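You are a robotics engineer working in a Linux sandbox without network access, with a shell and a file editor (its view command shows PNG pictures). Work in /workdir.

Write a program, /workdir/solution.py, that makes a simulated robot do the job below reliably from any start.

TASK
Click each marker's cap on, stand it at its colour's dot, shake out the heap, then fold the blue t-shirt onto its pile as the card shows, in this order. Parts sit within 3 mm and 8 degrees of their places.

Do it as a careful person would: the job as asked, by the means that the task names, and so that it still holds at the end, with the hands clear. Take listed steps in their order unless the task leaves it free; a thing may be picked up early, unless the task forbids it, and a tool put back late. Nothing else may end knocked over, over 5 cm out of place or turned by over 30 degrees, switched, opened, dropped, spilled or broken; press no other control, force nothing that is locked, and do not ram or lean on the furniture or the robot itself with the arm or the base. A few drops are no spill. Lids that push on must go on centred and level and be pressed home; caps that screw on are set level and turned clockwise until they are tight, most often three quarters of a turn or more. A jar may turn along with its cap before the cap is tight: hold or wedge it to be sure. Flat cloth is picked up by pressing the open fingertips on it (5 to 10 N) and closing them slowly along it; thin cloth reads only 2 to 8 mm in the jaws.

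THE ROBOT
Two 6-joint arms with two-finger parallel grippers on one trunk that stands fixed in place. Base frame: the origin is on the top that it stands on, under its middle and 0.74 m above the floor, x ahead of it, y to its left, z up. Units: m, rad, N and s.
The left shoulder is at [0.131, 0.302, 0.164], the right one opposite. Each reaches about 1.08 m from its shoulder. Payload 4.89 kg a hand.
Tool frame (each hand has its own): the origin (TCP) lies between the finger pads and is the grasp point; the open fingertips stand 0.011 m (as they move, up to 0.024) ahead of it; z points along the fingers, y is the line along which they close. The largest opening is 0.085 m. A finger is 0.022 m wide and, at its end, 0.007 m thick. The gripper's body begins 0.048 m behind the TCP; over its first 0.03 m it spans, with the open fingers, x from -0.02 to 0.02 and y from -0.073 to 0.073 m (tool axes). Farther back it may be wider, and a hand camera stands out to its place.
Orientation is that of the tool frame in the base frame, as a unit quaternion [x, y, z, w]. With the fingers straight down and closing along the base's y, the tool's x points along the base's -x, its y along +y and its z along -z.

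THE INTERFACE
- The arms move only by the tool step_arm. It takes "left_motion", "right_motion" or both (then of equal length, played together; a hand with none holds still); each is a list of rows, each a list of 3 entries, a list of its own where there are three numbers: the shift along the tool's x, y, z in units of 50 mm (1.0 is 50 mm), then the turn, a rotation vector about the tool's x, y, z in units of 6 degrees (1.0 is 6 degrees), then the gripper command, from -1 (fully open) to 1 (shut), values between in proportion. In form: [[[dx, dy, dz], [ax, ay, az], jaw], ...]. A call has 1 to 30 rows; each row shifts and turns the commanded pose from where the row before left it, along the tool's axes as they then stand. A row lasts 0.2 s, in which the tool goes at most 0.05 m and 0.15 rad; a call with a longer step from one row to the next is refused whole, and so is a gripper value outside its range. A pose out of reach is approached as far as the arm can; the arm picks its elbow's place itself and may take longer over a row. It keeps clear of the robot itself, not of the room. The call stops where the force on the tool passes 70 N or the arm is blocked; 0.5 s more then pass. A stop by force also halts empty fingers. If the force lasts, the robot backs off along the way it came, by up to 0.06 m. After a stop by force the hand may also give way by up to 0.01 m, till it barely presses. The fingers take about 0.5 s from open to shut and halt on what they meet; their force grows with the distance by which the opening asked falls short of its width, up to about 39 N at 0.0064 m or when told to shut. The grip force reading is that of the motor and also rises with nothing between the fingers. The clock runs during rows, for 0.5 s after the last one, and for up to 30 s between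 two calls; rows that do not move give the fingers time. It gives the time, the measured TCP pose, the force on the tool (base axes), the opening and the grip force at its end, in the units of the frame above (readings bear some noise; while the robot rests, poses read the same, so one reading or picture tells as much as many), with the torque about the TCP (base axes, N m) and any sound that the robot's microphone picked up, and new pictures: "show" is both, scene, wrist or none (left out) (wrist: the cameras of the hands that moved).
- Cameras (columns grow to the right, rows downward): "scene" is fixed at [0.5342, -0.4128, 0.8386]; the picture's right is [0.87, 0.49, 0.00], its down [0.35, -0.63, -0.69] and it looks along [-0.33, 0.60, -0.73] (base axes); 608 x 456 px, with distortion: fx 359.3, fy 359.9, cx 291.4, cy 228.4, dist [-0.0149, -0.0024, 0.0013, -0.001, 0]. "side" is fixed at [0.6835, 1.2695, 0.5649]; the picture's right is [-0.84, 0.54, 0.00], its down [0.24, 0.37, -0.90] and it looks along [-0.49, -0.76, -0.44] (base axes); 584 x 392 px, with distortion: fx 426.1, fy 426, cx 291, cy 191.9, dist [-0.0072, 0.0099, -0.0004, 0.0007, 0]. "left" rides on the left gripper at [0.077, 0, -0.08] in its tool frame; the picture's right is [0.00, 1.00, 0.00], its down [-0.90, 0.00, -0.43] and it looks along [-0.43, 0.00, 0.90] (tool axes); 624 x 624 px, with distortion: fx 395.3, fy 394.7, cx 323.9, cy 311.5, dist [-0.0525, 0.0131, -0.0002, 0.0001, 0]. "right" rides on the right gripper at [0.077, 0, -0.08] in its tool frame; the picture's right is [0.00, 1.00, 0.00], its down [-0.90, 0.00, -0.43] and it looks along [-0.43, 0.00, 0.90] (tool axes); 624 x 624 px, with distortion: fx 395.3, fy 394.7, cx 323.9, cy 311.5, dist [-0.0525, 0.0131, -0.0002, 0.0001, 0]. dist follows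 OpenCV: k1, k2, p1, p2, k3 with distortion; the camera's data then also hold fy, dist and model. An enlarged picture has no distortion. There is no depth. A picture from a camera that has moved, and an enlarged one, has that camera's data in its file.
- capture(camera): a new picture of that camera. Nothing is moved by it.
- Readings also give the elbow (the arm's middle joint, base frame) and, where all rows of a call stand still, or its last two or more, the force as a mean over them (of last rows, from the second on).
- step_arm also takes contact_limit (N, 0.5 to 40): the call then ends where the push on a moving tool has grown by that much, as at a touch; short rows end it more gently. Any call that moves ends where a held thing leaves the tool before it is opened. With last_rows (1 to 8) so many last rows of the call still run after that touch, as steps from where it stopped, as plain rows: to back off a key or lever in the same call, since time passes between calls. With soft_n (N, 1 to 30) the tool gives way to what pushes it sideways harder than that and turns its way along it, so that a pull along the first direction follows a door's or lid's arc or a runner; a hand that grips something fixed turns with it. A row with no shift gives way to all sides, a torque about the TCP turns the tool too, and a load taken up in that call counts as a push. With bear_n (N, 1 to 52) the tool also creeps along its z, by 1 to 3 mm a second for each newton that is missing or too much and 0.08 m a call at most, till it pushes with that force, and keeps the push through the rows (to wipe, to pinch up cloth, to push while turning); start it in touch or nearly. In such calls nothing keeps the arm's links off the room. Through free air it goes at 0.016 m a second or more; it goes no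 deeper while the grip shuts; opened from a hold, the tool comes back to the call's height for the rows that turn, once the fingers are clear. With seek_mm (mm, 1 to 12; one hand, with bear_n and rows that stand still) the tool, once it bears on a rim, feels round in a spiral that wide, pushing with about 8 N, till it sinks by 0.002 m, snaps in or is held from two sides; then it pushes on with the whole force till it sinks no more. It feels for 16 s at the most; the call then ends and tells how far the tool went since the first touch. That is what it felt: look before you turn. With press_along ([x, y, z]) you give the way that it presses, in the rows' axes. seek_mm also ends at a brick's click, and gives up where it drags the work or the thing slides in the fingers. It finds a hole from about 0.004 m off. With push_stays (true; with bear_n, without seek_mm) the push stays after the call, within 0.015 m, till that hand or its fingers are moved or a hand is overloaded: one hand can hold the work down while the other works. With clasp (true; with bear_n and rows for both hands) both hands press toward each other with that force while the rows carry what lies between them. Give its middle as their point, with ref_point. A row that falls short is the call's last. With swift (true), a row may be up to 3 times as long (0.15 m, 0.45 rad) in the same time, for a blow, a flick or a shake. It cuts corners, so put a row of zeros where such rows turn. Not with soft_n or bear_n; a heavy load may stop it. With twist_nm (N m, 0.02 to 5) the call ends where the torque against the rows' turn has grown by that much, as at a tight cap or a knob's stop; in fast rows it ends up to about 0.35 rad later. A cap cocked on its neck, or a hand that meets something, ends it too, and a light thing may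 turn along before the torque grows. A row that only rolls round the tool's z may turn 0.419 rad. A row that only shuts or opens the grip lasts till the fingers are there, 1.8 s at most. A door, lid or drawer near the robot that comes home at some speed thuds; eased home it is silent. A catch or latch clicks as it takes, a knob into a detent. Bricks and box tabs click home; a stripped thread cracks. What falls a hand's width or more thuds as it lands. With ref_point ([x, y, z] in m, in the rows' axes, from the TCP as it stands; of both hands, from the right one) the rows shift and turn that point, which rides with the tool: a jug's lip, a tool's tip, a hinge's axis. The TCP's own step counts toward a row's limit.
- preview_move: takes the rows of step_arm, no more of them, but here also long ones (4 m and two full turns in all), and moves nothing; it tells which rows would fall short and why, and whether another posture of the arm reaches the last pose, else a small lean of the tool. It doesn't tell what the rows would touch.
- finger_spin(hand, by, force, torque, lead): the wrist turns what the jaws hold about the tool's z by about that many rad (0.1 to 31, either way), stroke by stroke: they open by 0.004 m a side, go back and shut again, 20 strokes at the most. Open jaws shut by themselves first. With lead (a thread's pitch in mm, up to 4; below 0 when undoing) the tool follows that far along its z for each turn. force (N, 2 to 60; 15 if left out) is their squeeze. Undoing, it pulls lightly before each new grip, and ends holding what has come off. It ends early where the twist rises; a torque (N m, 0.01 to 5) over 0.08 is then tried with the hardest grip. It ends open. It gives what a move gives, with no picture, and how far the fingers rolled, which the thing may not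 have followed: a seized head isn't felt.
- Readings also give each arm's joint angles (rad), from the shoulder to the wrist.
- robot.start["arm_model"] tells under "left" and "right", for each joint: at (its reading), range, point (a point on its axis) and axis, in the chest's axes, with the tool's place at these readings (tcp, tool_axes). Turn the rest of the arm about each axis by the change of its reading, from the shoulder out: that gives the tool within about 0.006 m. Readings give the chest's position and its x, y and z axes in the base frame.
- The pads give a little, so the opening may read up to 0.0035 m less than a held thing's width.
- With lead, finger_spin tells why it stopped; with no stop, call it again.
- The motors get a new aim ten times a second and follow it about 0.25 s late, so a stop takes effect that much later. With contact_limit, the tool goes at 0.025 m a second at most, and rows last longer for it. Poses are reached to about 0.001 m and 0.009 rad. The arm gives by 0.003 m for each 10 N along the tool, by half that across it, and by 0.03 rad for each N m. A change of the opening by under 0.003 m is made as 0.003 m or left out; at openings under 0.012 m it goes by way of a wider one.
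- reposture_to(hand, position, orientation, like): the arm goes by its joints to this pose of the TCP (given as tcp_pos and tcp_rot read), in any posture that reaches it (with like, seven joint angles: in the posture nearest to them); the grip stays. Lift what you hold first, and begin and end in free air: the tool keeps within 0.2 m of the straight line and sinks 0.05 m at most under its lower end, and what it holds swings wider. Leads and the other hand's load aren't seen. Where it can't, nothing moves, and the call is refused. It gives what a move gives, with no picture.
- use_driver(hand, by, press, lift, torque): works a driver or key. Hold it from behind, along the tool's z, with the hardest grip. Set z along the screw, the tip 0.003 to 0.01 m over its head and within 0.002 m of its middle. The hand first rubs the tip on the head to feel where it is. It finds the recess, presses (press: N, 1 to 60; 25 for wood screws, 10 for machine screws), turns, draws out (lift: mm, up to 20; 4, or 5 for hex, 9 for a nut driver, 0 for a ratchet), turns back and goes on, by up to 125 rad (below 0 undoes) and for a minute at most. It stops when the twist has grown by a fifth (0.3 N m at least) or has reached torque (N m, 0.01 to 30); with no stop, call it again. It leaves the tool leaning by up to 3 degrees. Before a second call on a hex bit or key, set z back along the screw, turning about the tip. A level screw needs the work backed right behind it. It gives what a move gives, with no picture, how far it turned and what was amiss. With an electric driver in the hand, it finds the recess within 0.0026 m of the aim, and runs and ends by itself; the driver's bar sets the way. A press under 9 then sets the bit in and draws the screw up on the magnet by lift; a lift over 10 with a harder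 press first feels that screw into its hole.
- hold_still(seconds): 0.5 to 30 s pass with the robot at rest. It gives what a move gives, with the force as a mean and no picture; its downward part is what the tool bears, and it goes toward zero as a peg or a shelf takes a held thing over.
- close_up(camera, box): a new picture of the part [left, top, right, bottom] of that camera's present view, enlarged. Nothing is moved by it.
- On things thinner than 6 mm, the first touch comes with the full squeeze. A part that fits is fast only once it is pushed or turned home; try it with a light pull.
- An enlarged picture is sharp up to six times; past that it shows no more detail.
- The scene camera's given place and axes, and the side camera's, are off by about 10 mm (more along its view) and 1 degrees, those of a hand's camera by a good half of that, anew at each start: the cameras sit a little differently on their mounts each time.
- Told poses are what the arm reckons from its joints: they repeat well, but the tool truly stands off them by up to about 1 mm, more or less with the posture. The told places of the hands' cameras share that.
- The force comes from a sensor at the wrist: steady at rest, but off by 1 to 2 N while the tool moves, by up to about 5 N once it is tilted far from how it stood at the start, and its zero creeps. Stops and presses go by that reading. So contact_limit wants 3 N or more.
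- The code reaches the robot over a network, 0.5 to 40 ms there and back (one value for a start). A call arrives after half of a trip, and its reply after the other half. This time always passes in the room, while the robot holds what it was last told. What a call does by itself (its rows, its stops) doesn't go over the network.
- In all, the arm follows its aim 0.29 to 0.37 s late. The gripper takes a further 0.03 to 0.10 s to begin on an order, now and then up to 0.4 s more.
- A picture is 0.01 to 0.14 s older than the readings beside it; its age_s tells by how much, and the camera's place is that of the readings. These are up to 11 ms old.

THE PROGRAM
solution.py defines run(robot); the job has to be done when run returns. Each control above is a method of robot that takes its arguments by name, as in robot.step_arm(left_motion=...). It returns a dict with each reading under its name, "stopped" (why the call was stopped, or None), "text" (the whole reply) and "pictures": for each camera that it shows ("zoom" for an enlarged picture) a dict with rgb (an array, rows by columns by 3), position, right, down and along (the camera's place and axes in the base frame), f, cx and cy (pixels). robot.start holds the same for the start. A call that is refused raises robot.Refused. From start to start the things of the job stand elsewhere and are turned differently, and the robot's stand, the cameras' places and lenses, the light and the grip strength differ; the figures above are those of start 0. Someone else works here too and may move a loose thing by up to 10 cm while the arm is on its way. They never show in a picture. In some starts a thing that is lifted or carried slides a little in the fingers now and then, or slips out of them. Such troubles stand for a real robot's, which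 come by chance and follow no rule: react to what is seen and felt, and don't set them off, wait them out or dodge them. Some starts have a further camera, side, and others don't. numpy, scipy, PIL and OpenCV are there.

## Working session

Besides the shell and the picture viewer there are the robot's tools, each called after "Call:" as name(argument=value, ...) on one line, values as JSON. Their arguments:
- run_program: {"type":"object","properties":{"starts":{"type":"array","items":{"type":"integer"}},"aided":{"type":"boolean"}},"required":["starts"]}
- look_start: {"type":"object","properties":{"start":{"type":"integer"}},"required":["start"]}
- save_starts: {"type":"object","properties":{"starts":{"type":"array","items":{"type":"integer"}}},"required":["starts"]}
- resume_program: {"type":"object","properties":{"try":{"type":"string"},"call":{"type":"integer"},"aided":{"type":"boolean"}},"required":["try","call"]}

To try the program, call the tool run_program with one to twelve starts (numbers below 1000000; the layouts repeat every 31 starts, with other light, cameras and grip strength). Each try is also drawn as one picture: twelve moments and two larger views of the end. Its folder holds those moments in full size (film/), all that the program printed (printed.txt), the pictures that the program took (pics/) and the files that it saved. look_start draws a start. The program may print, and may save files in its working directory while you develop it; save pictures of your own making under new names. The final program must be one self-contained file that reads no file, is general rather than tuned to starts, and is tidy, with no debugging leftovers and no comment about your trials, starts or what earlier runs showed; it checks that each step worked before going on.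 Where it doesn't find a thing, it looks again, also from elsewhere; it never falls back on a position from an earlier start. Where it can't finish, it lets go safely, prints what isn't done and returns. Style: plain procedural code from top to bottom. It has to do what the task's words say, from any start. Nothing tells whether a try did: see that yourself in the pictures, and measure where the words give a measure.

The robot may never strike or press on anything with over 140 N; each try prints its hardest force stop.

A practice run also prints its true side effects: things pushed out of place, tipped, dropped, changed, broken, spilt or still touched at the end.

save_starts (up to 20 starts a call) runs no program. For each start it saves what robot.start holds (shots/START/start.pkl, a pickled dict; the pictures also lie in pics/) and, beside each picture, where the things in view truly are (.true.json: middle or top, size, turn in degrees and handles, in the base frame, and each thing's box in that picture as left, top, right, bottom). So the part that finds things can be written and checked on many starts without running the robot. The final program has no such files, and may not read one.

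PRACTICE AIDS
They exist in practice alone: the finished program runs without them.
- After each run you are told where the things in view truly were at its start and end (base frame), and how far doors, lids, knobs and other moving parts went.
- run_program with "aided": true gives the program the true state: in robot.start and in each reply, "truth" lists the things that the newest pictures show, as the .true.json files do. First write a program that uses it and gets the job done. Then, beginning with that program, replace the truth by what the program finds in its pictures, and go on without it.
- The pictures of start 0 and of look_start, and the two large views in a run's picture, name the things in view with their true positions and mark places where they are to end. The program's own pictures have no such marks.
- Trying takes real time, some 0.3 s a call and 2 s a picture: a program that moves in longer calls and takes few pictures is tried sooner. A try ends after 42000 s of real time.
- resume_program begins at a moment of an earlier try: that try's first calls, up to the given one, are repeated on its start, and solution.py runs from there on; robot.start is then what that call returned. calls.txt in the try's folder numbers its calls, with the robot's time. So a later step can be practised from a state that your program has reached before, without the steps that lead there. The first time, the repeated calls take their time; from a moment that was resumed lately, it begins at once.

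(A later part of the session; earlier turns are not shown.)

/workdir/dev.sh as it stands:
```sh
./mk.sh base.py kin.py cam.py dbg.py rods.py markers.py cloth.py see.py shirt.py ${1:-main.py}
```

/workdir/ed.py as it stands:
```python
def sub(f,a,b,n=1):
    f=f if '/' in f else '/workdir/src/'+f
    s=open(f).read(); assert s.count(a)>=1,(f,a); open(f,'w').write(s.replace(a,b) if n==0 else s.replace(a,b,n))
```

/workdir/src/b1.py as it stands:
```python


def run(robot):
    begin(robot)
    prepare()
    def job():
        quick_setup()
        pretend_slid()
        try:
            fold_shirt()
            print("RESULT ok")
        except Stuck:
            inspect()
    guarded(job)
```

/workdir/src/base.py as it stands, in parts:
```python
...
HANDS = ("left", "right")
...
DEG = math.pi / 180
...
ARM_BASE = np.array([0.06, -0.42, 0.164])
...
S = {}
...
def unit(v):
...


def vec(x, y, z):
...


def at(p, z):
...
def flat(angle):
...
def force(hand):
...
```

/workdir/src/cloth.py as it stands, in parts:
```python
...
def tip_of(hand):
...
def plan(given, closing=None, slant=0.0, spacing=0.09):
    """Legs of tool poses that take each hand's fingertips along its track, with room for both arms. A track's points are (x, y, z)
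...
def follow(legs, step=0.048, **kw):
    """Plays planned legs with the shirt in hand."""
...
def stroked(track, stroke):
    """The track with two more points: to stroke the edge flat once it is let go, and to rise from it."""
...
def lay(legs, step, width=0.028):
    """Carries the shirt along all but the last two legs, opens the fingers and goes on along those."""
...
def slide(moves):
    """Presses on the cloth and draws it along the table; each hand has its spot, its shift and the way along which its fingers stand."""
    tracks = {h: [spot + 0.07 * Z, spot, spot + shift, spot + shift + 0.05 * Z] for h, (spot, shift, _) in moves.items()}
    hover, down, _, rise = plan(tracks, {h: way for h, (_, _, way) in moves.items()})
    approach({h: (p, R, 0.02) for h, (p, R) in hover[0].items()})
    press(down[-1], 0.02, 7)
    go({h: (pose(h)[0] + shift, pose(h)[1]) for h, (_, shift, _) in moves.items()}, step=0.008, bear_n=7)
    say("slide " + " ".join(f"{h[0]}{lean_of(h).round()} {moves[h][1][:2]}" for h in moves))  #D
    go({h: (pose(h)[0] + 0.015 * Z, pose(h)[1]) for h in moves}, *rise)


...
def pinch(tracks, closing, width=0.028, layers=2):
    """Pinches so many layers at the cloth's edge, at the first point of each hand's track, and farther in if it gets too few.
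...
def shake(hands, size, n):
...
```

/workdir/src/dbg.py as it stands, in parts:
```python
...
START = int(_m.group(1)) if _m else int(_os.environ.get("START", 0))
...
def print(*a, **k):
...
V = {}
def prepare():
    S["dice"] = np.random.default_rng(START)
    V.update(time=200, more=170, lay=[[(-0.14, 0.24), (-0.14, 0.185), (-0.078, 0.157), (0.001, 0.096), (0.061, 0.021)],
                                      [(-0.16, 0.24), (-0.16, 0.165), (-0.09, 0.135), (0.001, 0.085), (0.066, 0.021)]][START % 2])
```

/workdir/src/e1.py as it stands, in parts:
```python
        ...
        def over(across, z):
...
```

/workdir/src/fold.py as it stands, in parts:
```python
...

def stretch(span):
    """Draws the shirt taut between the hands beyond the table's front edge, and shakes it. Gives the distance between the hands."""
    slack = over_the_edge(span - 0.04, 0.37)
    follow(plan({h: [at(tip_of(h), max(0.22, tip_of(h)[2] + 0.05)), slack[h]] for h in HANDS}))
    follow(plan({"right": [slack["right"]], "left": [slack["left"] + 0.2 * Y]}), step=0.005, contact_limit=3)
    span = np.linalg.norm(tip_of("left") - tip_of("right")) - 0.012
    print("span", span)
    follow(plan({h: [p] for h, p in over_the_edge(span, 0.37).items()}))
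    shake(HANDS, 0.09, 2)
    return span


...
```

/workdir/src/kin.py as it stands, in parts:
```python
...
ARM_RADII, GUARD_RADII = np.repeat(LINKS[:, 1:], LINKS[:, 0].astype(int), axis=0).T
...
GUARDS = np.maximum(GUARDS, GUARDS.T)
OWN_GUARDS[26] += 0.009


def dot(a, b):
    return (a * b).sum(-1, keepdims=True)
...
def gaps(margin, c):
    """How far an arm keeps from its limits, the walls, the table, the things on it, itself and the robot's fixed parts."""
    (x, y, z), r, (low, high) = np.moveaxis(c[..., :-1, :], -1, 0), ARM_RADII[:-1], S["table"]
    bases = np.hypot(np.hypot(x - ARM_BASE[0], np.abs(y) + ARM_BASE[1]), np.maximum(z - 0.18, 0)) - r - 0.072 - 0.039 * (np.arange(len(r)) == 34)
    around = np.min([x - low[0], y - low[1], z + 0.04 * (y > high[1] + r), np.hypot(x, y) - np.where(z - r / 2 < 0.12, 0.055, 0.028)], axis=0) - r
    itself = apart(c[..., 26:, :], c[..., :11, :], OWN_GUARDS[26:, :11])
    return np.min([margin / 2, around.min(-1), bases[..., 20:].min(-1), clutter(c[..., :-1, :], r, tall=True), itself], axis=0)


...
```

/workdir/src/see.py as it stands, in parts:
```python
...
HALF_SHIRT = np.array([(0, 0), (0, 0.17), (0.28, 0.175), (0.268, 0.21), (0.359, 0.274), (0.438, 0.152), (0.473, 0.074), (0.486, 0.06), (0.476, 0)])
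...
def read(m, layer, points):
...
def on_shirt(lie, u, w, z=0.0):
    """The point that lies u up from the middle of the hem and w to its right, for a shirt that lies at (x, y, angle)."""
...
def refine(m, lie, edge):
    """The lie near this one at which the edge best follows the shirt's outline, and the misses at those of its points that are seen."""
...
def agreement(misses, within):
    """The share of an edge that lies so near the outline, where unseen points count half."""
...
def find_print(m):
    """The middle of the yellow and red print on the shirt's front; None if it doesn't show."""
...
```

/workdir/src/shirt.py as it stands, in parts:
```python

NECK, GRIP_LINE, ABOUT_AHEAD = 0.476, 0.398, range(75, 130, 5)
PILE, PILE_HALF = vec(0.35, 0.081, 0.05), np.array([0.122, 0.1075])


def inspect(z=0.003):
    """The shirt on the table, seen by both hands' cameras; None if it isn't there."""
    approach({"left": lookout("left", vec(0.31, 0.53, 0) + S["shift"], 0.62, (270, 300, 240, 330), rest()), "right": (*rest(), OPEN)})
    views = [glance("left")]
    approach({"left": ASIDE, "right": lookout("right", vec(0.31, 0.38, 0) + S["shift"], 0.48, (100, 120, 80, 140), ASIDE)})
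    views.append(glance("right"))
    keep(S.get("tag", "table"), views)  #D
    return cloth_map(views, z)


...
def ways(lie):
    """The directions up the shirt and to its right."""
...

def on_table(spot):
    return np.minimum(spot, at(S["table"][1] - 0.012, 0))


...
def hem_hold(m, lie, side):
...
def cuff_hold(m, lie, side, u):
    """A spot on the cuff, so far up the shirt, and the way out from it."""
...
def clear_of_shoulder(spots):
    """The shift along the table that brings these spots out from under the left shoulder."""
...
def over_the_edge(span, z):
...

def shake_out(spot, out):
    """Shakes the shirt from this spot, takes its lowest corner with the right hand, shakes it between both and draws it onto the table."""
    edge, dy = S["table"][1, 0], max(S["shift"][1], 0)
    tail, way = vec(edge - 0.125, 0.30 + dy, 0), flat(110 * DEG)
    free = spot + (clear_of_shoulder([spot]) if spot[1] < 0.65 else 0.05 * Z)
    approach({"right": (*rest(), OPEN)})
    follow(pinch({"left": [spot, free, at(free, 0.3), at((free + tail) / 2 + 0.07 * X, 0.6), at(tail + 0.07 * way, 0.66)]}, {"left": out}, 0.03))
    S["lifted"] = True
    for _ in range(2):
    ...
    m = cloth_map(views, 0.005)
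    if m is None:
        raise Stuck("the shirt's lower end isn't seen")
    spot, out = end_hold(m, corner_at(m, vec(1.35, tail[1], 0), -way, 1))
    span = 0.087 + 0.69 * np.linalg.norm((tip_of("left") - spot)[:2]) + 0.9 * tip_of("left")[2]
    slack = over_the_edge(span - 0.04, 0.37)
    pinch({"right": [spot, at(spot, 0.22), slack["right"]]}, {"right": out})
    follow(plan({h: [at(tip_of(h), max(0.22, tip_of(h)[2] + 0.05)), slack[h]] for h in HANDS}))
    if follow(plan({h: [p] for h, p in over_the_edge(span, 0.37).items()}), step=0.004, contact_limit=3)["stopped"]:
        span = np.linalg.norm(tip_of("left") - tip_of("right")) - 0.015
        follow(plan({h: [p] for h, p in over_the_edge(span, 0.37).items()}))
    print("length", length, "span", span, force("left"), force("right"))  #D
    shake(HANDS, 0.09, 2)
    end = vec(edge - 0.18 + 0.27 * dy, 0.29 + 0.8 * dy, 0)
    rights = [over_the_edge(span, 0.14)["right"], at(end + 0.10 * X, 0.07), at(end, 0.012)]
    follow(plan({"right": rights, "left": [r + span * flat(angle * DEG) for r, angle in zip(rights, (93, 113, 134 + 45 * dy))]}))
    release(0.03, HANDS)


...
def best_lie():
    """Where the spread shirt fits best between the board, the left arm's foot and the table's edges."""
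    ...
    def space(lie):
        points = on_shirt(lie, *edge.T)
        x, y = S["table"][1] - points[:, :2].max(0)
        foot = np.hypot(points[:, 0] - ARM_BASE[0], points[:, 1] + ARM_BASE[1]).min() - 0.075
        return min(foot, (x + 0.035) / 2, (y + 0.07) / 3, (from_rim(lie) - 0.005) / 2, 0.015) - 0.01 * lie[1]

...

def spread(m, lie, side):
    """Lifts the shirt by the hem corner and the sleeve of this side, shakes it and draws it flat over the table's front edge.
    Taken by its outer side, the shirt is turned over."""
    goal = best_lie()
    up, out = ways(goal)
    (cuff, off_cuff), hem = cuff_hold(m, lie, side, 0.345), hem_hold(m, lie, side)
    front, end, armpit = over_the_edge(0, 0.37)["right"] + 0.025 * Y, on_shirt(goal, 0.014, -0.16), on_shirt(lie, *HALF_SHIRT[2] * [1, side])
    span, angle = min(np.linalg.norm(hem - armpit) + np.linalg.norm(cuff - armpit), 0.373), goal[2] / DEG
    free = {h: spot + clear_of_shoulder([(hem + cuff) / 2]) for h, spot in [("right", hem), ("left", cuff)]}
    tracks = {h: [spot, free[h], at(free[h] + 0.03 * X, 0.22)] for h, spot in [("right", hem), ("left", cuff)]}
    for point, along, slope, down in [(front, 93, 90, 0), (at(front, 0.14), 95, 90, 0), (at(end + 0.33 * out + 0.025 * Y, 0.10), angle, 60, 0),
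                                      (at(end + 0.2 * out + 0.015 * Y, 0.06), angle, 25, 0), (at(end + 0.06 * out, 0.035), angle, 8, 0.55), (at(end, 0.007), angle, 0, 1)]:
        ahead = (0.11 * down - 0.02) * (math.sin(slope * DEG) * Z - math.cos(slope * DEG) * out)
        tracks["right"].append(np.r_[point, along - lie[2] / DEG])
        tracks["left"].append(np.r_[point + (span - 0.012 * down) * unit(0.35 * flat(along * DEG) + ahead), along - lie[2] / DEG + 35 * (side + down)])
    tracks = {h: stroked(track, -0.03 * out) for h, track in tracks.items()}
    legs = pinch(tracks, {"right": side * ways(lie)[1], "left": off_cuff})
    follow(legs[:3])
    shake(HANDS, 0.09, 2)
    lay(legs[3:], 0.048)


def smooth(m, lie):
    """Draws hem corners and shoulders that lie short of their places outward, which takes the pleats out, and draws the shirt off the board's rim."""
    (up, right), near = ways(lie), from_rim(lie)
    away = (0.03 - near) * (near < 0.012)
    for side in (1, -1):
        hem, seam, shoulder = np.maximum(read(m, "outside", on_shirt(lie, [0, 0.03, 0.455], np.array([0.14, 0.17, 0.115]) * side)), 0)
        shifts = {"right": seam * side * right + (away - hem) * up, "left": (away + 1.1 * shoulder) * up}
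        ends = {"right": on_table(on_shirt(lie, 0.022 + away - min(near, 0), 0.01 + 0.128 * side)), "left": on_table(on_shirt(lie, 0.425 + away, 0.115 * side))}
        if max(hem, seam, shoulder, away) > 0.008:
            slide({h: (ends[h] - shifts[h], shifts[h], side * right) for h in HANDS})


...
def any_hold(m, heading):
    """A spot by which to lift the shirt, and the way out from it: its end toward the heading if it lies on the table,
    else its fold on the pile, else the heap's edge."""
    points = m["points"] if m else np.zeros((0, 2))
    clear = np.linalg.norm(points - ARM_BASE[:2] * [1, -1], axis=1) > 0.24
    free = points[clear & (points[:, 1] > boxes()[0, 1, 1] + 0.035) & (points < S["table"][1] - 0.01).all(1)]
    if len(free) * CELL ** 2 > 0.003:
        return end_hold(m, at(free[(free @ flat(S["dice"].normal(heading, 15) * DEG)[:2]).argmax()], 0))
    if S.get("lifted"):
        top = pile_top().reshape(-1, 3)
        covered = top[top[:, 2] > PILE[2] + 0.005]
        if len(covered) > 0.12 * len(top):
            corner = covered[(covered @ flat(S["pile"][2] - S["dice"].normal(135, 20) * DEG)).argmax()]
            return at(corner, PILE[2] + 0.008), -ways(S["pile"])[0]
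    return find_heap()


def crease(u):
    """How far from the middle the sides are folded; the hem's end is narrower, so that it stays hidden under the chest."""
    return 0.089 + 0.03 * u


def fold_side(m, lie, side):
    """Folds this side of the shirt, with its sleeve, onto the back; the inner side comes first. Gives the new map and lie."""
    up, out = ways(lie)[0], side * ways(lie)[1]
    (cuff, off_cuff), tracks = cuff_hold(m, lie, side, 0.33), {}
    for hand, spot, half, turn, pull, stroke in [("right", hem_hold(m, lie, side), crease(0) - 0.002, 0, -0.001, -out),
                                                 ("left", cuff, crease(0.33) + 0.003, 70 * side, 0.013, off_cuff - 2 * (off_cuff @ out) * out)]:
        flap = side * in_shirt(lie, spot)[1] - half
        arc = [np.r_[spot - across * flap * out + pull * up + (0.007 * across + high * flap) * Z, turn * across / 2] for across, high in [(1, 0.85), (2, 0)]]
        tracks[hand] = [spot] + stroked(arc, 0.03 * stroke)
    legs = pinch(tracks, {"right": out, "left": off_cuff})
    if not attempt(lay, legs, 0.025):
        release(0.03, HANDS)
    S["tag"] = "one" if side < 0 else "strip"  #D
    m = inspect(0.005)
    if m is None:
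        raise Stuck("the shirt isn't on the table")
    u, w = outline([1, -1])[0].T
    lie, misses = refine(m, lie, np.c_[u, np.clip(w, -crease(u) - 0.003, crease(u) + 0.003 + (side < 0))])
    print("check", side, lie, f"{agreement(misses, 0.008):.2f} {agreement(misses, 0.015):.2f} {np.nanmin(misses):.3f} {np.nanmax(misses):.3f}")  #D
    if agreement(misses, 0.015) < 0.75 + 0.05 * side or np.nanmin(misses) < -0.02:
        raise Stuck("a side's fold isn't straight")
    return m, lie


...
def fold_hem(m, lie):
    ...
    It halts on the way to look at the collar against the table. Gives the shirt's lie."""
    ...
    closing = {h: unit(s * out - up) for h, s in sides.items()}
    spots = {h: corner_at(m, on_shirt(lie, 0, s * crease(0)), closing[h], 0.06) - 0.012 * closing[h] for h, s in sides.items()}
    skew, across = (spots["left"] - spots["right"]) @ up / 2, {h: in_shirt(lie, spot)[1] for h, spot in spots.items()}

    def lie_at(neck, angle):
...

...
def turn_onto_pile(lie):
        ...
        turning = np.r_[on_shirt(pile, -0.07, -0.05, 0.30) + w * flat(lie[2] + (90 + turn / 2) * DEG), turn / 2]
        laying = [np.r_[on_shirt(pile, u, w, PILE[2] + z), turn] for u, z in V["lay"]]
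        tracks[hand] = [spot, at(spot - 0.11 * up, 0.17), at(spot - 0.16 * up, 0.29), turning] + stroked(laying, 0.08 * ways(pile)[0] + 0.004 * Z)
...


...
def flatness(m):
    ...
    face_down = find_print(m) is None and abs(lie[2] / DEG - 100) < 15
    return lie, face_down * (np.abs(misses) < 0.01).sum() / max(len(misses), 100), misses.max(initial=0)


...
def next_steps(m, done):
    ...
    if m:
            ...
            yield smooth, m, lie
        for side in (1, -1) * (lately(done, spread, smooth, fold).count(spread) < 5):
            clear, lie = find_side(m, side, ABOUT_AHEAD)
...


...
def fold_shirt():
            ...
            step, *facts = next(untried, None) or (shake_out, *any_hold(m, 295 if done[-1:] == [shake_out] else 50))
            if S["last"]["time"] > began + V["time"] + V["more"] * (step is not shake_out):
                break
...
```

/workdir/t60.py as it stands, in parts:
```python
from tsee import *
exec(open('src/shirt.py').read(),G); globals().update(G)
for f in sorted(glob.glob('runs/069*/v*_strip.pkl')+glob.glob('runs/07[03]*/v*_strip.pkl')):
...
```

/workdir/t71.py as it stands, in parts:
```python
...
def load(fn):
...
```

```bash
cd /workdir && cat > e79.py <<'E'
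from ed import sub
# lay
sub('shirt.py','''for u, z in V["lay"]]''','''for u, z in LAYING]''')
sub('shirt.py','''PILE, PILE_HALF = vec(0.35, 0.081, 0.05), np.array([0.122, 0.1075])
''','''PILE, PILE_HALF = vec(0.35, 0.081, 0.05), np.array([0.122, 0.1075])
# The way of the hands that lay the folded shirt down: toward the collars from the pile's middle, and above the pile's top.
LAYING = [(-0.14, 0.24), (-0.14, 0.185), (-0.078, 0.157), (0.001, 0.096), (0.059, 0.021)]
''')
sub('dbg.py','''    V.update(time=200, more=170, lay=[[(-0.14, 0.24), (-0.14, 0.185), (-0.078, 0.157), (0.001, 0.096), (0.061, 0.021)],
                                      [(-0.16, 0.24), (-0.16, 0.165), (-0.09, 0.135), (0.001, 0.085), (0.066, 0.021)]][START % 2])''','''    global PATIENCE
    PATIENCE = 430, 680''')
sub('shirt.py','''began + V["time"] + V["more"] * (step is not shake_out)''','''began + PATIENCE[step is not shake_out]''')
sub('shirt.py','''

def inspect(z=0.003):''','''# Seconds after which the shirt isn't shaken out anew, and after which nothing more is tried with it.
PATIENCE = 1100, 1500


def inspect(z=0.003):''')
# foot guard
sub('kin.py','''    bases = np.hypot(np.hypot(x - ARM_BASE[0], np.abs(y) + ARM_BASE[1]), np.maximum(z - 0.18, 0)) - r - 0.072 - 0.039 * (np.arange(len(r)) == 34)
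''','''    bases = np.hypot(np.hypot(c[..., 0] - ARM_BASE[0], np.abs(c[..., 1]) + ARM_BASE[1]), np.maximum(c[..., 2] - 0.18, 0)) - FOOT_GUARDS
''')
sub('kin.py','''OWN_GUARDS[26] += 0.009
''','''OWN_GUARDS[26] += 0.009
FOOT_GUARDS = ARM_RADII + 0.072
FOOT_GUARDS[[34, -1]] += 0.039
''')
sub('shirt.py','''def on_table(spot):
    return np.minimum(spot, at(S["table"][1] - 0.012, 0))
''','''def in_reach(spot):
    """The nearest spot that is on the table and far enough from the left arm's foot."""
    off_foot = at(spot - FOOT, 0)
    return np.minimum(spot + unit(off_foot) * max(0.128 - np.linalg.norm(off_foot), 0), at(S["table"][1] - 0.012, 0))
''')
sub('shirt.py','on_table(','in_reach(',0)
sub('shirt.py','''NECK, GRIP_LINE, ABOUT_AHEAD = 0.476, 0.398, range(75, 130, 5)
PILE, PILE_HALF = vec(0.35, 0.081, 0.05), np.array([0.122, 0.1075])''','''NECK, GRIP_LINE, SIDE_SPAN, ABOUT_AHEAD = 0.476, 0.398, 0.373, range(75, 130, 5)
FOOT, PILE, PILE_HALF = ARM_BASE * [1, -1, 0], vec(0.35, 0.081, 0.05), np.array([0.122, 0.1075])''')
sub('shirt.py','''np.hypot(points[:, 0] - ARM_BASE[0], points[:, 1] + ARM_BASE[1]).min() - 0.075''','''np.linalg.norm(points - FOOT, axis=1).min() - 0.075''')
sub('shirt.py','''np.linalg.norm(points - ARM_BASE[:2] * [1, -1], axis=1) > 0.24''','''np.linalg.norm(points - FOOT[:2], axis=1) > 0.24''')
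# stretch
sub('shirt.py','''    if follow(plan({h: [p] for h, p in over_the_edge(span, 0.37).items()}), step=0.004, contact_limit=3)["stopped"]:
        span = np.linalg.norm(tip_of("left") - tip_of("right")) - 0.015
        follow(plan({h: [p] for h, p in over_the_edge(span, 0.37).items()}))
''','''    span = stretch(span)
''')
sub('shirt.py','''def shake_out(spot, out):''','''def stretch(span):
    """Draws the left hand so far from the right one, or till the shirt between them is taut, and gives the span that it leaves."""
    right = tip_of("right")
    way = unit(tip_of("left") - right)
    if follow(plan({"left": [right + span * way], "right": [right]}), step=0.004, contact_limit=3)["stopped"]:
        span = np.linalg.norm(tip_of("left") - right) - 0.015
        follow(plan({"left": [right + span * way], "right": [right]}))
    return span


def shake_out(spot, out):''')
s=open('src/shirt.py').read()
a=s.index('def spread(m, lie, side):'); b=s.index('def smooth(m, lie):')
s=s[:a]+'''def drawing_in(span, right_angle, left_angle):
    """The tracks on which the hands draw the hanging shirt flat over the table's front edge; their turns count from these angles of the shirt."""
    goal, tracks = best_lie(), {h: [] for h in HANDS}
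    out, angle, front, end = ways(goal)[1], goal[2] / DEG, over_the_edge(0, 0.37)["right"] + 0.025 * Y, on_shirt(goal, 0.014, -0.16)
    for point, along, slope, down in [(front, 93, 90, 0), (at(front, 0.14), 95, 90, 0), (at(end + 0.33 * out + 0.025 * Y, 0.10), angle, 60, 0),
                                      (at(end + 0.2 * out + 0.015 * Y, 0.06), angle, 25, 0), (at(end + 0.06 * out, 0.035), angle, 8, 0.55), (at(end, 0.007), angle, 0, 1)]:
        ahead = (0.11 * down - 0.02) * (math.sin(slope * DEG) * Z - math.cos(slope * DEG) * out)
        tracks["right"].append(np.r_[point, along - right_angle])
        tracks["left"].append(np.r_[point + (span - 0.012 * down) * unit(0.35 * flat(along * DEG) + ahead), along - left_angle + 35 * down])
    return {h: stroked(track, -0.03 * out) for h, track in tracks.items()}


def spread(m, lie, side):
    """Lifts the shirt by the hem corner and the sleeve of this side, shakes it and draws it flat. Taken by its outer side, it is turned over."""
    (cuff, off_cuff), hem, armpit = cuff_hold(m, lie, side, 0.345), hem_hold(m, lie, side), on_shirt(lie, *HALF_SHIRT[2] * [1, side])
    span, free = min(np.linalg.norm(hem - armpit) + np.linalg.norm(cuff - armpit), SIDE_SPAN), clear_of_shoulder([(hem + cuff) / 2])
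    drawing = drawing_in(span, lie[2] / DEG, lie[2] / DEG - 35 * side)
    tracks = {h: [spot, spot + free, at(spot + free + 0.03 * X, 0.22)] + drawing[h] for h, spot in [("right", hem), ("left", cuff)]}
    legs = pinch(tracks, {"right": side * ways(lie)[1], "left": off_cuff})
    follow(legs[:3])
    if span < SIDE_SPAN - 0.015:
        legs[2:] = plan(drawing_in(stretch(SIDE_SPAN), 93, 93))
    print("span", span, np.linalg.norm(tip_of("left") - tip_of("right")), force("left"), force("right"))  #D
    shake(HANDS, 0.09, 2)
    lay(legs[3:], 0.048)


'''+s[b:]
open('src/shirt.py','w').write(s)
sub('cloth.py','step=0.008, bear_n=7)','step=0.006, bear_n=7)')
sub('shirt.py','return 0.089 + 0.03 * u','return 0.091 + 0.026 * u')
sub('shirt.py','- 0.012 * closing[h] for h, s','- 0.014 * closing[h] for h, s')
sub('shirt.py','''    lie, misses = refine(m, lie, np.c_[u, np.clip(w, -crease(u) - 0.003, crease(u) + 0.003 + (side < 0))])
''','''    fits = [refine(m, lie, np.c_[u, np.clip(w, -half, half + (side < 0))]) for half in (crease(u) + 0.003, crease(u) - 0.008 + 0.018 * u)]
    lie, misses = max(fits, key=lambda fit: agreement(fit[1], 0.008))
''')
sub('shirt.py','''face_down * (np.abs(misses) < 0.01).sum()''','''face_down * ((-0.02 < misses) & (misses < 0.01)).sum()''')
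E
python e79.py && ./dev.sh && cat > t75.py <<'E'
import sys,glob,numpy as np,cv2,pickle,re
from t71 import load
for d in sorted(glob.glob('runs/07[5-8]*')):
  chk=[l for l in open(d+'/log.txt') if l.startswith('check')]
  for fn,l in zip(sorted(glob.glob(d+'/v*_one.pkl')+glob.glob(d+'/v*_strip.pkl')),chk):
    G,m=load(fn); m=G['cloth_map'](pickle.load(open(fn,'rb'))['views'],0.005)
    side=int(l.split()[1]); lie=np.array(re.search(r'\[(.*)\]',l)[1].split(),float)
    u,w=G['outline']([1,-1])[0].T; crease=G['crease']
    out=[]
    for half in (crease(u) + 0.003, crease(u) - 0.008 + 0.018 * u):
        L,mi=G['refine'](m,lie,np.c_[u,np.clip(w,-half,half+(side<0))])
        out.append(f"{G['agreement'](mi,0.008):.2f} {G['agreement'](mi,0.015):.2f} {np.nanmin(mi):.3f} {np.nanmax(mi):.3f} {L[2]*57.3:.1f}")
    print(fn[5:],side,*out,sep=' | ')
E
python t75.py
```

```text
077_start63/v19_one.pkl | -1 | 0.85 0.99 -0.007 0.020 99.7 | 0.88 0.99 -0.009 0.017 98.9
077_start63/v20_strip.pkl | 1 | 0.77 0.96 -0.006 0.017 100.1 | 0.81 1.00 -0.012 0.014 100.1
077_start64/v18_one.pkl | -1 | 0.68 0.77 -0.003 0.061 93.8 | 0.71 0.79 -0.005 0.056 94.3
077_start64/v19_strip.pkl | 1 | 0.74 0.83 -0.006 0.022 92.7 | 0.78 0.89 -0.010 0.016 94.0
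077_start67/v18_one.pkl | -1 | 0.88 0.99 -0.008 0.016 97.9 | 0.85 0.98 -0.011 0.017 97.4
077_start67/v19_strip.pkl | 1 | 0.69 0.91 -0.004 0.024 99.8 | 0.74 0.96 -0.014 0.019 100.3
077_start69/v17_one.pkl | -1 | 0.78 0.94 -0.006 0.033 97.2 | 0.85 0.94 -0.008 0.030 96.2
077_start69/v18_strip.pkl | 1 | 0.77 0.98 -0.002 0.015 98.4 | 0.82 1.00 -0.015 0.014 99.2
077_start70/v18_one.pkl | -1 | 0.60 0.91 -0.004 0.033 99.2 | 0.75 0.91 -0.005 0.029 98.5
077_start70/v19_strip.pkl | 1 | 0.71 0.97 -0.002 0.014 101.7 | 0.85 0.97 -0.012 0.013 101.4
077_start73/v17_one.pkl | -1 | 0.66 0.72 -0.004 0.062 96.0 | 0.66 0.87 -0.008 0.059 94.7
077_start73/v18_strip.pkl | 1 | 0.77 0.86 -0.003 0.026 99.1 | 0.64 0.93 -0.012 0.020 99.9
077_start76/v18_one.pkl | -1 | 0.69 0.88 -0.008 0.078 92.0 | 0.74 0.87 -0.010 0.075 91.1
077_start76/v19_strip.pkl | 1 | 0.71 0.83 -0.002 0.035 96.0 | 0.75 0.90 -0.016 0.027 95.8
077_start80/v17_one.pkl | -1 | 0.77 0.95 -0.006 0.025 99.9 | 0.87 0.98 -0.010 0.021 99.3
077_start80/v18_strip.pkl | 1 | 0.76 0.95 -0.003 0.021 102.4 | 0.72 1.00 -0.011 0.014 103.2
078_start102/v22_one.pkl | -1 | 0.70 0.78 -0.010 0.024 103.1 | 0.76 0.93 -0.007 0.022 102.1
078_start102/v23_strip.pkl | 1 | 0.53 0.59 -0.009 0.026 103.4 | 0.82 0.92 -0.002 0.018 104.7
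078_start107/v17_one.pkl | -1 | 0.76 0.86 -0.004 0.070 94.1 | 0.81 0.87 -0.008 0.065 93.5
078_start107/v18_strip.pkl | 1 | 0.66 0.88 -0.001 0.029 94.0 | 0.79 0.96 -0.010 0.022 94.6
078_start108/v17_one.pkl | -1 | 0.78 0.91 -0.003 0.031 100.9 | 0.90 0.97 -0.006 0.026 99.8
078_start108/v18_strip.pkl | 1 | 0.71 0.96 -0.002 0.015 98.9 | 0.96 1.00 -0.003 0.010 100.2
078_start109/v17_one.pkl | -1 | 0.62 0.88 -0.005 0.049 97.8 | 0.77 0.88 -0.007 0.045 97.0
078_start109/v18_strip.pkl | 1 | 0.68 0.95 -0.003 0.026 99.0 | 0.90 0.97 -0.006 0.020 98.3
078_start81/v21_one.pkl | -1 | 0.76 0.94 -0.008 0.020 101.2 | 0.83 0.95 -0.013 0.020 100.5
078_start81/v22_strip.pkl | 1 | 0.51 0.75 -0.003 0.024 102.8 | 0.84 1.00 -0.003 0.015 100.8
078_start82/v17_one.pkl | -1 | 0.81 0.97 -0.005 0.029 99.6 | 0.89 0.99 -0.008 0.023 98.7
078_start82/v18_strip.pkl | 1 | 0.61 0.98 -0.003 0.015 98.7 | 0.97 1.00 -0.003 0.009 99.0
078_start90/v17_one.pkl | -1 | 0.71 0.87 -0.003 0.037 100.0 | 0.78 0.96 -0.003 0.033 99.2
078_start90/v18_strip.pkl | 1 | 0.76 0.96 0.000 0.022 100.0 | 0.89 0.99 -0.009 0.015 101.0
078_start99/v18_one.pkl | -1 | 0.75 0.99 -0.008 0.017 97.7 | 0.83 0.98 -0.010 0.016 96.9
078_start99/v19_strip.pkl | 1 | 0.65 0.94 -0.003 0.023 99.6 | 0.93 0.99 -0.007 0.015 98.1
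```

```bash
cd /workdir && python - <<'E'
from ed import sub
sub('shirt.py','''    fits = [refine(m, lie, np.c_[u, np.clip(w, -half, half + (side < 0))]) for half in (crease(u) + 0.003, crease(u) - 0.008 + 0.018 * u)]
    lie, misses = max(fits, key=lambda fit: agreement(fit[1], 0.008))
''','''    half = crease(u) - 0.007 + 0.016 * u
    lie, misses = refine(m, lie, np.c_[u, np.clip(w, -half, half + (side < 0))])
''')
sub('shirt.py','np.nanmin(misses) < -0.02:','np.nanmin(misses) < -0.024:')
E
./dev.sh b1.py && cat dry2.py && (time python dry2.py 4 13 3 2>&1 | tail -40)
```

```text
"""kinematic dry run of the cloth steps with drawn maps"""
import sys, os, numpy as np, traceback, cv2
from fake import Fake
np.set_printoptions(precision=3,suppress=True,linewidth=200)
for n in sys.argv[1:]:
    os.environ['START']=n
    G={}
    exec(open('solution.py').read(),G)
    f=Fake(int(n)%31,G); f.thick=0.007
    tags=[]
    G['keep']=lambda tag,views: tags.append(tag)
    G['film']=lambda *a: None
    G['say']=lambda t='': print('!!',tags[-1],t) if t[:5] in ('pinch','slide') else None
    G['print']=lambda *a: print('!!',*a) if a[0] in ('CRASH','STUCK','failed') else None
    G['find_print']=lambda m: np.zeros(2) if (tags[-1] in ('diag','pile','bare') or (os.environ.get('FLIP') and tags.count('flat')==1)) else None
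    def relief(views,grid):
        h=np.full(grid.shape[:2],0.07); h[-30:]=0.06; h[20,20]=float(os.environ.get('BUMP',0.09)); return h
    G['relief']=relief
    def cloth_map(views,z,limit=0,G=G,tags=tags):
        S=G['S']; sh=S['shift']; tag=tags[-1]; H=G['HALF_SHIRT']; full=np.vstack([H,(H*[1,-1])[::-1]]); lie=G['best_lie'](); W=0.098
        if tag=='stuck': return None
        if tag=='heap': poly=np.array([(-.04,.87),(.14,.92),(.13,1.04),(-0.02,1.01)])+sh[:2]+[float(os.environ.get('HX',0)),0]
        elif tag=='tail': poly=np.array([(.47,.05),(.4,.3),(.25,.3),(.38,.04)])+[sh[0],max(.31,.31+sh[1])]
        elif tag in('pile','bare'): poly=np.array([(-1,-1),(1,-1),(1,1),(-1,1)])*[.122,.1075]+[.35,.081]+sh[:2]
        else:
            if tag=='diag': lie=np.array([.174+sh[0]+.27*max(sh[1],0),max(.29,.27+sh[1])+.03,1.36+max(sh[1],0)]); full=np.vstack([H[1:],(H*[1,-1])[:4:-1]])
            if tag=='flat' and os.environ.get('RIM'): lie=lie-[0.02,G['from_rim'](lie)+0.02,0.14]
            if tag=='one': full=np.clip(full,[-1,-W],[1,1])
            if tag in('strip','dragged'): full=np.clip(full,[-1,-W],[1,W])
            if tag=='half': full=np.clip(full,[.235,-W],[1,W])
            if tag in('half','dragged'): lie=np.r_[G['on_shirt']((0.346+sh[0]+float(os.environ.get('NX',0)),0.312+sh[1],1.6),-0.476,0)[:2],1.6]
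            poly=G['on_shirt'](lie,*full.T)[:,:2]
        body=np.zeros(G['CELLS'],np.uint8); cv2.fillPoly(body,[((poly-G['CORNER'])/0.002)[:,::-1].round().astype(np.int32)],1); body=body>0
        nd=G['ndimage']
        return dict(rgb=np.zeros((*body.shape,3),np.uint8),seen=np.ones_like(body),body=body,points=G['CORNER']+0.002*np.argwhere(body),outside=np.where(body,.5-nd.distance_transform_edt(body),nd.distance_transform_edt(~body)-.5)*.002)
    G['cloth_map']=cloth_map
    def hl(G=G):
        G['approach']({"right": G['lookout']("right", G['at'](G['tip_of']('left'), 0.3), 0.5, (90, 75, 105), None, (80, 70, 60))}); return 0.45
    G['hanging_length']=hl
    print('!! start',n)
    G['run'](f)
    print('!! time',f.r['time'])
!! start 4
!! heap pinch l[286.  -0.] cost 1
!! tail pinch r[236. -30.] cost 15
!! diag pinch r[84. 30.] l[229.  15.] cost 116
!! call 43 (8 rows) close {('right', 'gaps'): (0.004, 4)} {'left': [-0.03, 0.67, 0.1], 'right': [0.17, 0.35, 0.1]}
!! flat pinch r[106.  30.] l[ 1. 45.] cost 108
!! one pinch r[106.  30.] l[251.  15.] cost 17
!! bare pinch r[131.  31.] l[241.   0.] cost 23
!! pile pinch l[182.  -0.] r[  2. -14.] cost 8
!! time 301.4
!! start 13
!! heap pinch l[286.   0.] cost 1
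!! tail pinch r[236. -15.] cost 1
!! diag pinch r[258.   0.] l[223.  -0.] cost 20
!! flat pinch r[280. -15.] l[315.  58.] cost 27
!! one pinch r[280. -15.] l[ 65. -15.] cost 3
!! bare pinch r[146.  30.] l[236.  15.] cost 9
!! pile pinch l[182. -14.] r[2. 0.] cost 7
!! time 318.4
!! start 3
!! heap pinch l[279.   0.] cost 1
!! tail pinch r[236. -15.] cost 4
!! diag pinch r[81. 15.] l[226.  15.] cost 24
!! flat pinch r[106.  15.] l[321.  45.] cost 26
!! one pinch r[106.  30.] l[71. -0.] cost 5
!! bare pinch r[151.  15.] l[241.  15.] cost 5
!! pile pinch l[182.  -0.] r[  2. -14.] cost 7
!! time 283.8
real	0m57.872s
user	0m57.632s
sys	0m0.390s
```

```bash
cd /workdir && ls runs/078_start88/*.pkl runs/078_start86/*.pkl | tr '\n' ' '; cat > t76.py <<'E'
import sys,glob
from t71 import load
for pat in sys.argv[1:]:
  for fn in sorted(glob.glob(pat)):
    G,m=load(fn)
    G['print']=lambda *a: print('   ',*a) if a[0] in ('span',) else None
    class Done(Exception): pass
    def stop(*a): raise Done
    G['inspect']=G['hanging_length']=stop
    st,*facts=next(G['next_steps'](m,[]),(None,))
    print(fn,st and st.__name__,facts[1:])
    if not st: continue
    try: st(*facts)
    except Done: pass
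    except G['Stuck'] as e: print('   STUCK',e)
E
./dev.sh && python t76.py 'runs/078_start88/v*_flat*.pkl' 'runs/078_start86/v*_flat*.pkl' 'runs/077_start78/v*_flat*.pkl' 2>&1 | grep -v '^!!'
```

```text
runs/078_start86/v01_survey.pkl runs/078_start86/v02_mouth.pkl runs/078_start86/v03_mouth.pkl runs/078_start86/v04_mouth.pkl runs/078_start86/v05_mouth.pkl runs/078_start86/v06_carry.pkl runs/078_start86/v07_carry.pkl runs/078_start86/v08_carry.pkl runs/078_start86/v09_carry.pkl runs/078_start86/v10_bare.pkl runs/078_start86/v11_heap.pkl runs/078_start86/v12_hang.pkl runs/078_start86/v13_tail.pkl runs/078_start86/v14_diag.pkl runs/078_start86/v15_flat.pkl runs/078_start86/v16_flat.pkl runs/078_start86/v17_flat.pkl runs/078_start86/v18_flat.pkl runs/078_start86/v19_flat.pkl runs/078_start88/v01_survey.pkl runs/078_start88/v02_mouth.pkl runs/078_start88/v03_mouth.pkl runs/078_start88/v04_survey.pkl runs/078_start88/v05_mouth.pkl runs/078_start88/v06_mouth.pkl runs/078_start88/v07_carry.pkl runs/078_start88/v08_carry.pkl runs/078_start88/v09_carry.pkl runs/078_start88/v10_carry.pkl runs/078_start88/v11_bare.pkl runs/078_start88/v12_heap.pkl runs/078_start88/v13_hang.pkl runs/078_start88/v14_tail.pkl runs/078_start88/v15_diag.pkl runs/078_start88/v16_flat.pkl runs/078_start88/v17_flatter.pkl runs/078_start88/v18_stuck.pkl runs/078_start88/v19_stuck.pkl runs/078_start88/v20_flatter.pkl runs/078_start88/v21_flat.pkl runs/078_start88/v22_flat.pkl runs/078_start88/v23_flatter.pkl runs/078_start88/v24_flat.pkl runs/078_start88/v25_flat.pkl runs/078_start88/v16_flat.pkl smooth [array([0.342, 0.34 , 1.741])]
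   slide l[100.   0.] [-0.006  0.033] r[100.  15.] [0.027 0.027]
   slide l[360.  45.] [-0.007  0.043] r[120.  45.] [-0.022 -0.027]
runs/078_start88/v17_flatter.pkl fold [array([0.321, 0.369, 1.684])]
   pinch r[156.  45.] l[332.  45.] cost 190
runs/078_start88/v20_flatter.pkl fold [array([0.322, 0.369, 1.686])]
   pinch r[117.  30.] l[12. 45.] cost 189
runs/078_start88/v21_flat.pkl spread [array([0.336, 0.396, 1.859]), 1]
   pinch r[107.  30.] l[251.  15.] cost 119
    span 0.373 0.37285919034524345 [0. 0. 0.] [0. 0. 0.]
runs/078_start88/v22_flat.pkl fold [array([0.34 , 0.387, 1.79 ])]
   pinch r[123.  30.] l[358.  58.] cost 146
runs/078_start88/v23_flatter.pkl fold [array([0.34 , 0.387, 1.79 ])]
   pinch r[123.  30.] l[358.  58.] cost 146
runs/078_start88/v24_flat.pkl spread [array([0.336, 0.399, 1.812]), 1]
   pinch r[104.  30.] l[249.  15.] cost 119
    span 0.373 0.37285919034524345 [0. 0. 0.] [0. 0. 0.]
runs/078_start88/v25_flat.pkl fold [array([0.338, 0.383, 1.787])]
   pinch r[122.  30.] l[357.  58.] cost 139
runs/078_start86/v15_flat.pkl spread [array([0.39 , 0.302, 1.743]), 1]
   pinch r[100.  15.] l[245.  15.] cost 33
    span 0.3190789204628695 0.35782245558566445 [0. 0. 0.] [0. 0. 0.]
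runs/078_start86/v16_flat.pkl spread [array([0.433, 0.288, 1.907]), 1]
   pinch r[109.  15.] l[254.  15.] cost 29
    span 0.3352557954832349 0.35782245558566445 [0. 0. 0.] [0. 0. 0.]
runs/078_start86/v17_flat.pkl spread [array([0.414, 0.286, 1.805]), 1]
   pinch r[103.  15.] l[248.  15.] cost 33
    span 0.3189182687250519 0.3578219418502485 [0. 0. 0.] [0. 0. 0.]
runs/078_start86/v18_flat.pkl spread [array([0.435, 0.284, 1.905]), 1]
   pinch r[109.  30.] l[254.  15.] cost 36
    span 0.3098498860120248 0.34989668399649204 [0. 0. 0.] [0. 0. 0.]
runs/078_start86/v19_flat.pkl spread [array([0.4  , 0.266, 1.776]), 1]
   pinch r[102.  15.] l[247.  15.] cost 39
    span 0.30617006389563917 0.3459865216235321 [0. 0. 0.] [0. 0. 0.]
runs/077_start78/v15_flat.pkl spread [array([0.335, 0.281, 1.74 ]), 1]
   STUCK an arm can't reach the shirt
runs/077_start78/v17_flat.pkl spread [array([0.374, 0.215, 1.84 ]), 1]
   STUCK the shirt's corner isn't where it should be
```

```bash
cd /workdir && python - <<'E'
from ed import sub
sub('shirt.py','count(spread) < 5):','count(spread) < 3 + (find_print(m) is not None)):')
E
./dev.sh; python lg2.py 078_start107; cat t68.py t69.py; python t69.py 078 && cp tmp/a.png tmp/b.png && python t68.py 078
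```

```text
== 078_start107 Pl0=56@434 Pr15=25@471 L0.45/0.49 
  <0.00u 88:0.96 91:0.00> Pr-30=19,l15=15@520 
  <0.74d 95:0.36 95:1.00> S3,10 S19,33 
  <0.99d 95:0.44 93:1.00> Pr-15=19,l59=25@610 chk[0.81 0.86 -0.005 0.069] Pr-16=15,l-15=28@644 chk[0.69 0.88 -0.002 0.028] Pr0=28,l15=19@680 Pr0=28,l15=31@688 neck[-0.003  0.005] Pl-15=71,r0=87@750 !on pile [-0.11   0.138 -0.109  0.127] [-0.025 -0.008]! H76/91/65/69(17,155) H73/83/62/66(89,42)
from tsee import *
import os
ims=[]
for dr in [d for r in sys.argv[1:] for d in sorted(glob.glob(f'runs/{r}*'))]:
    fs=sorted(glob.glob(dr+'/v*_pile.pkl'))
    if len(fs)<2: continue
    d=pickle.load(open(fs[-1],'rb')); setup(d); v=d['views'][0]
    c=np.array([0.35,0.081,0.068])+d['shift']
    g=c+np.dstack([*np.mgrid[-0.16:0.16:0.001,-0.15:0.15:0.001],np.zeros((320,300))])
    im=np.ascontiguousarray(warp(v,g)[:,:,::-1]); im=np.clip(im*(150/np.median(im[100:220,80:220].max(-1))),0,255).astype(np.uint8)
    cv2.putText(im,dr[5:],(3,14),0,0.5,(0,255,255),1)
    o=cv2.imread(dr+'/oblique.png')[200:440,150:500]; o=cv2.resize(o,(300,206),interpolation=cv2.INTER_AREA)
    ims.append(np.vstack([im,o]))
W=int(os.environ.get('W',4)); ims+=[ims[0]*0]*(-len(ims)%W)
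cv2.imwrite('tmp/a.png',np.vstack([np.hstack(ims[i:i+W]) for i in range(0,len(ims),W)]))
from tsee import *
import os
ims=[]
for dr in [d for r in sys.argv[1:] for d in sorted(glob.glob(f'runs/{r}*'))]:
    fs=sorted(glob.glob(dr+'/v*_pile.pkl'))
    if len(fs)<1: continue
    d=pickle.load(open(fs[0],'rb')); setup(d); v=d['views'][0]; t=d['truth']
    c=np.array([0.35,0.041,0.062])+d['shift']
    g=c+np.dstack([*np.mgrid[-0.15:0.15:0.001,-0.16:0.16:0.001],np.zeros((300,320))])
    im=np.ascontiguousarray(warp(v,g)[:,:,::-1]); im=np.clip(im*(150/np.median(im[100:220,80:220].max(-1))),0,255).astype(np.uint8)
    for key,col in (('own_corners',(0,0,255)),('corners',(0,255,0))):
        for p in t[key]: cv2.circle(im,(int((p[1]-c[1]+0.16)*1e3),int((p[0]-c[0]+0.15)*1e3)),3,col,-1)
    p=t['neck']; cv2.circle(im,(int((p[1]-c[1]+0.16)*1e3),int((p[0]-c[0]+0.15)*1e3)),3,(0,255,255),-1)
    cv2.putText(im,dr[5:],(3,14),0,0.5,(0,255,255),1)
    ims.append(im)
    s=pickle.load(open(sorted(glob.glob(dr+'/v*_strip.pkl'))[-1],'rb'))['truth']
    print(dr[5:],'strip hem-neck',np.linalg.norm(np.mean(s['own_corners'][:2],0)-s['neck']).round(3),'hem width',np.linalg.norm(np.subtract(*s['own_corners'][:2])).round(3))
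W=int(os.environ.get('W',4)); ims+=[ims[0]*0]*(-len(ims)%W)
cv2.imwrite('tmp/a.png',np.vstack([np.hstack(ims[i:i+W]) for i in range(0,len(ims),W)]))
078_start107 strip hem-neck 0.464 hem width 0.025
078_start108 strip hem-neck 0.463 hem width 0.028
078_start109 strip hem-neck 0.463 hem width 0.015
078_start81 strip hem-neck 0.469 hem width 0.016
078_start82 strip hem-neck 0.459 hem width 0.037
078_start90 strip hem-neck 0.462 hem width 0.043
078_start99 strip hem-neck 0.467 hem width 0.036
```

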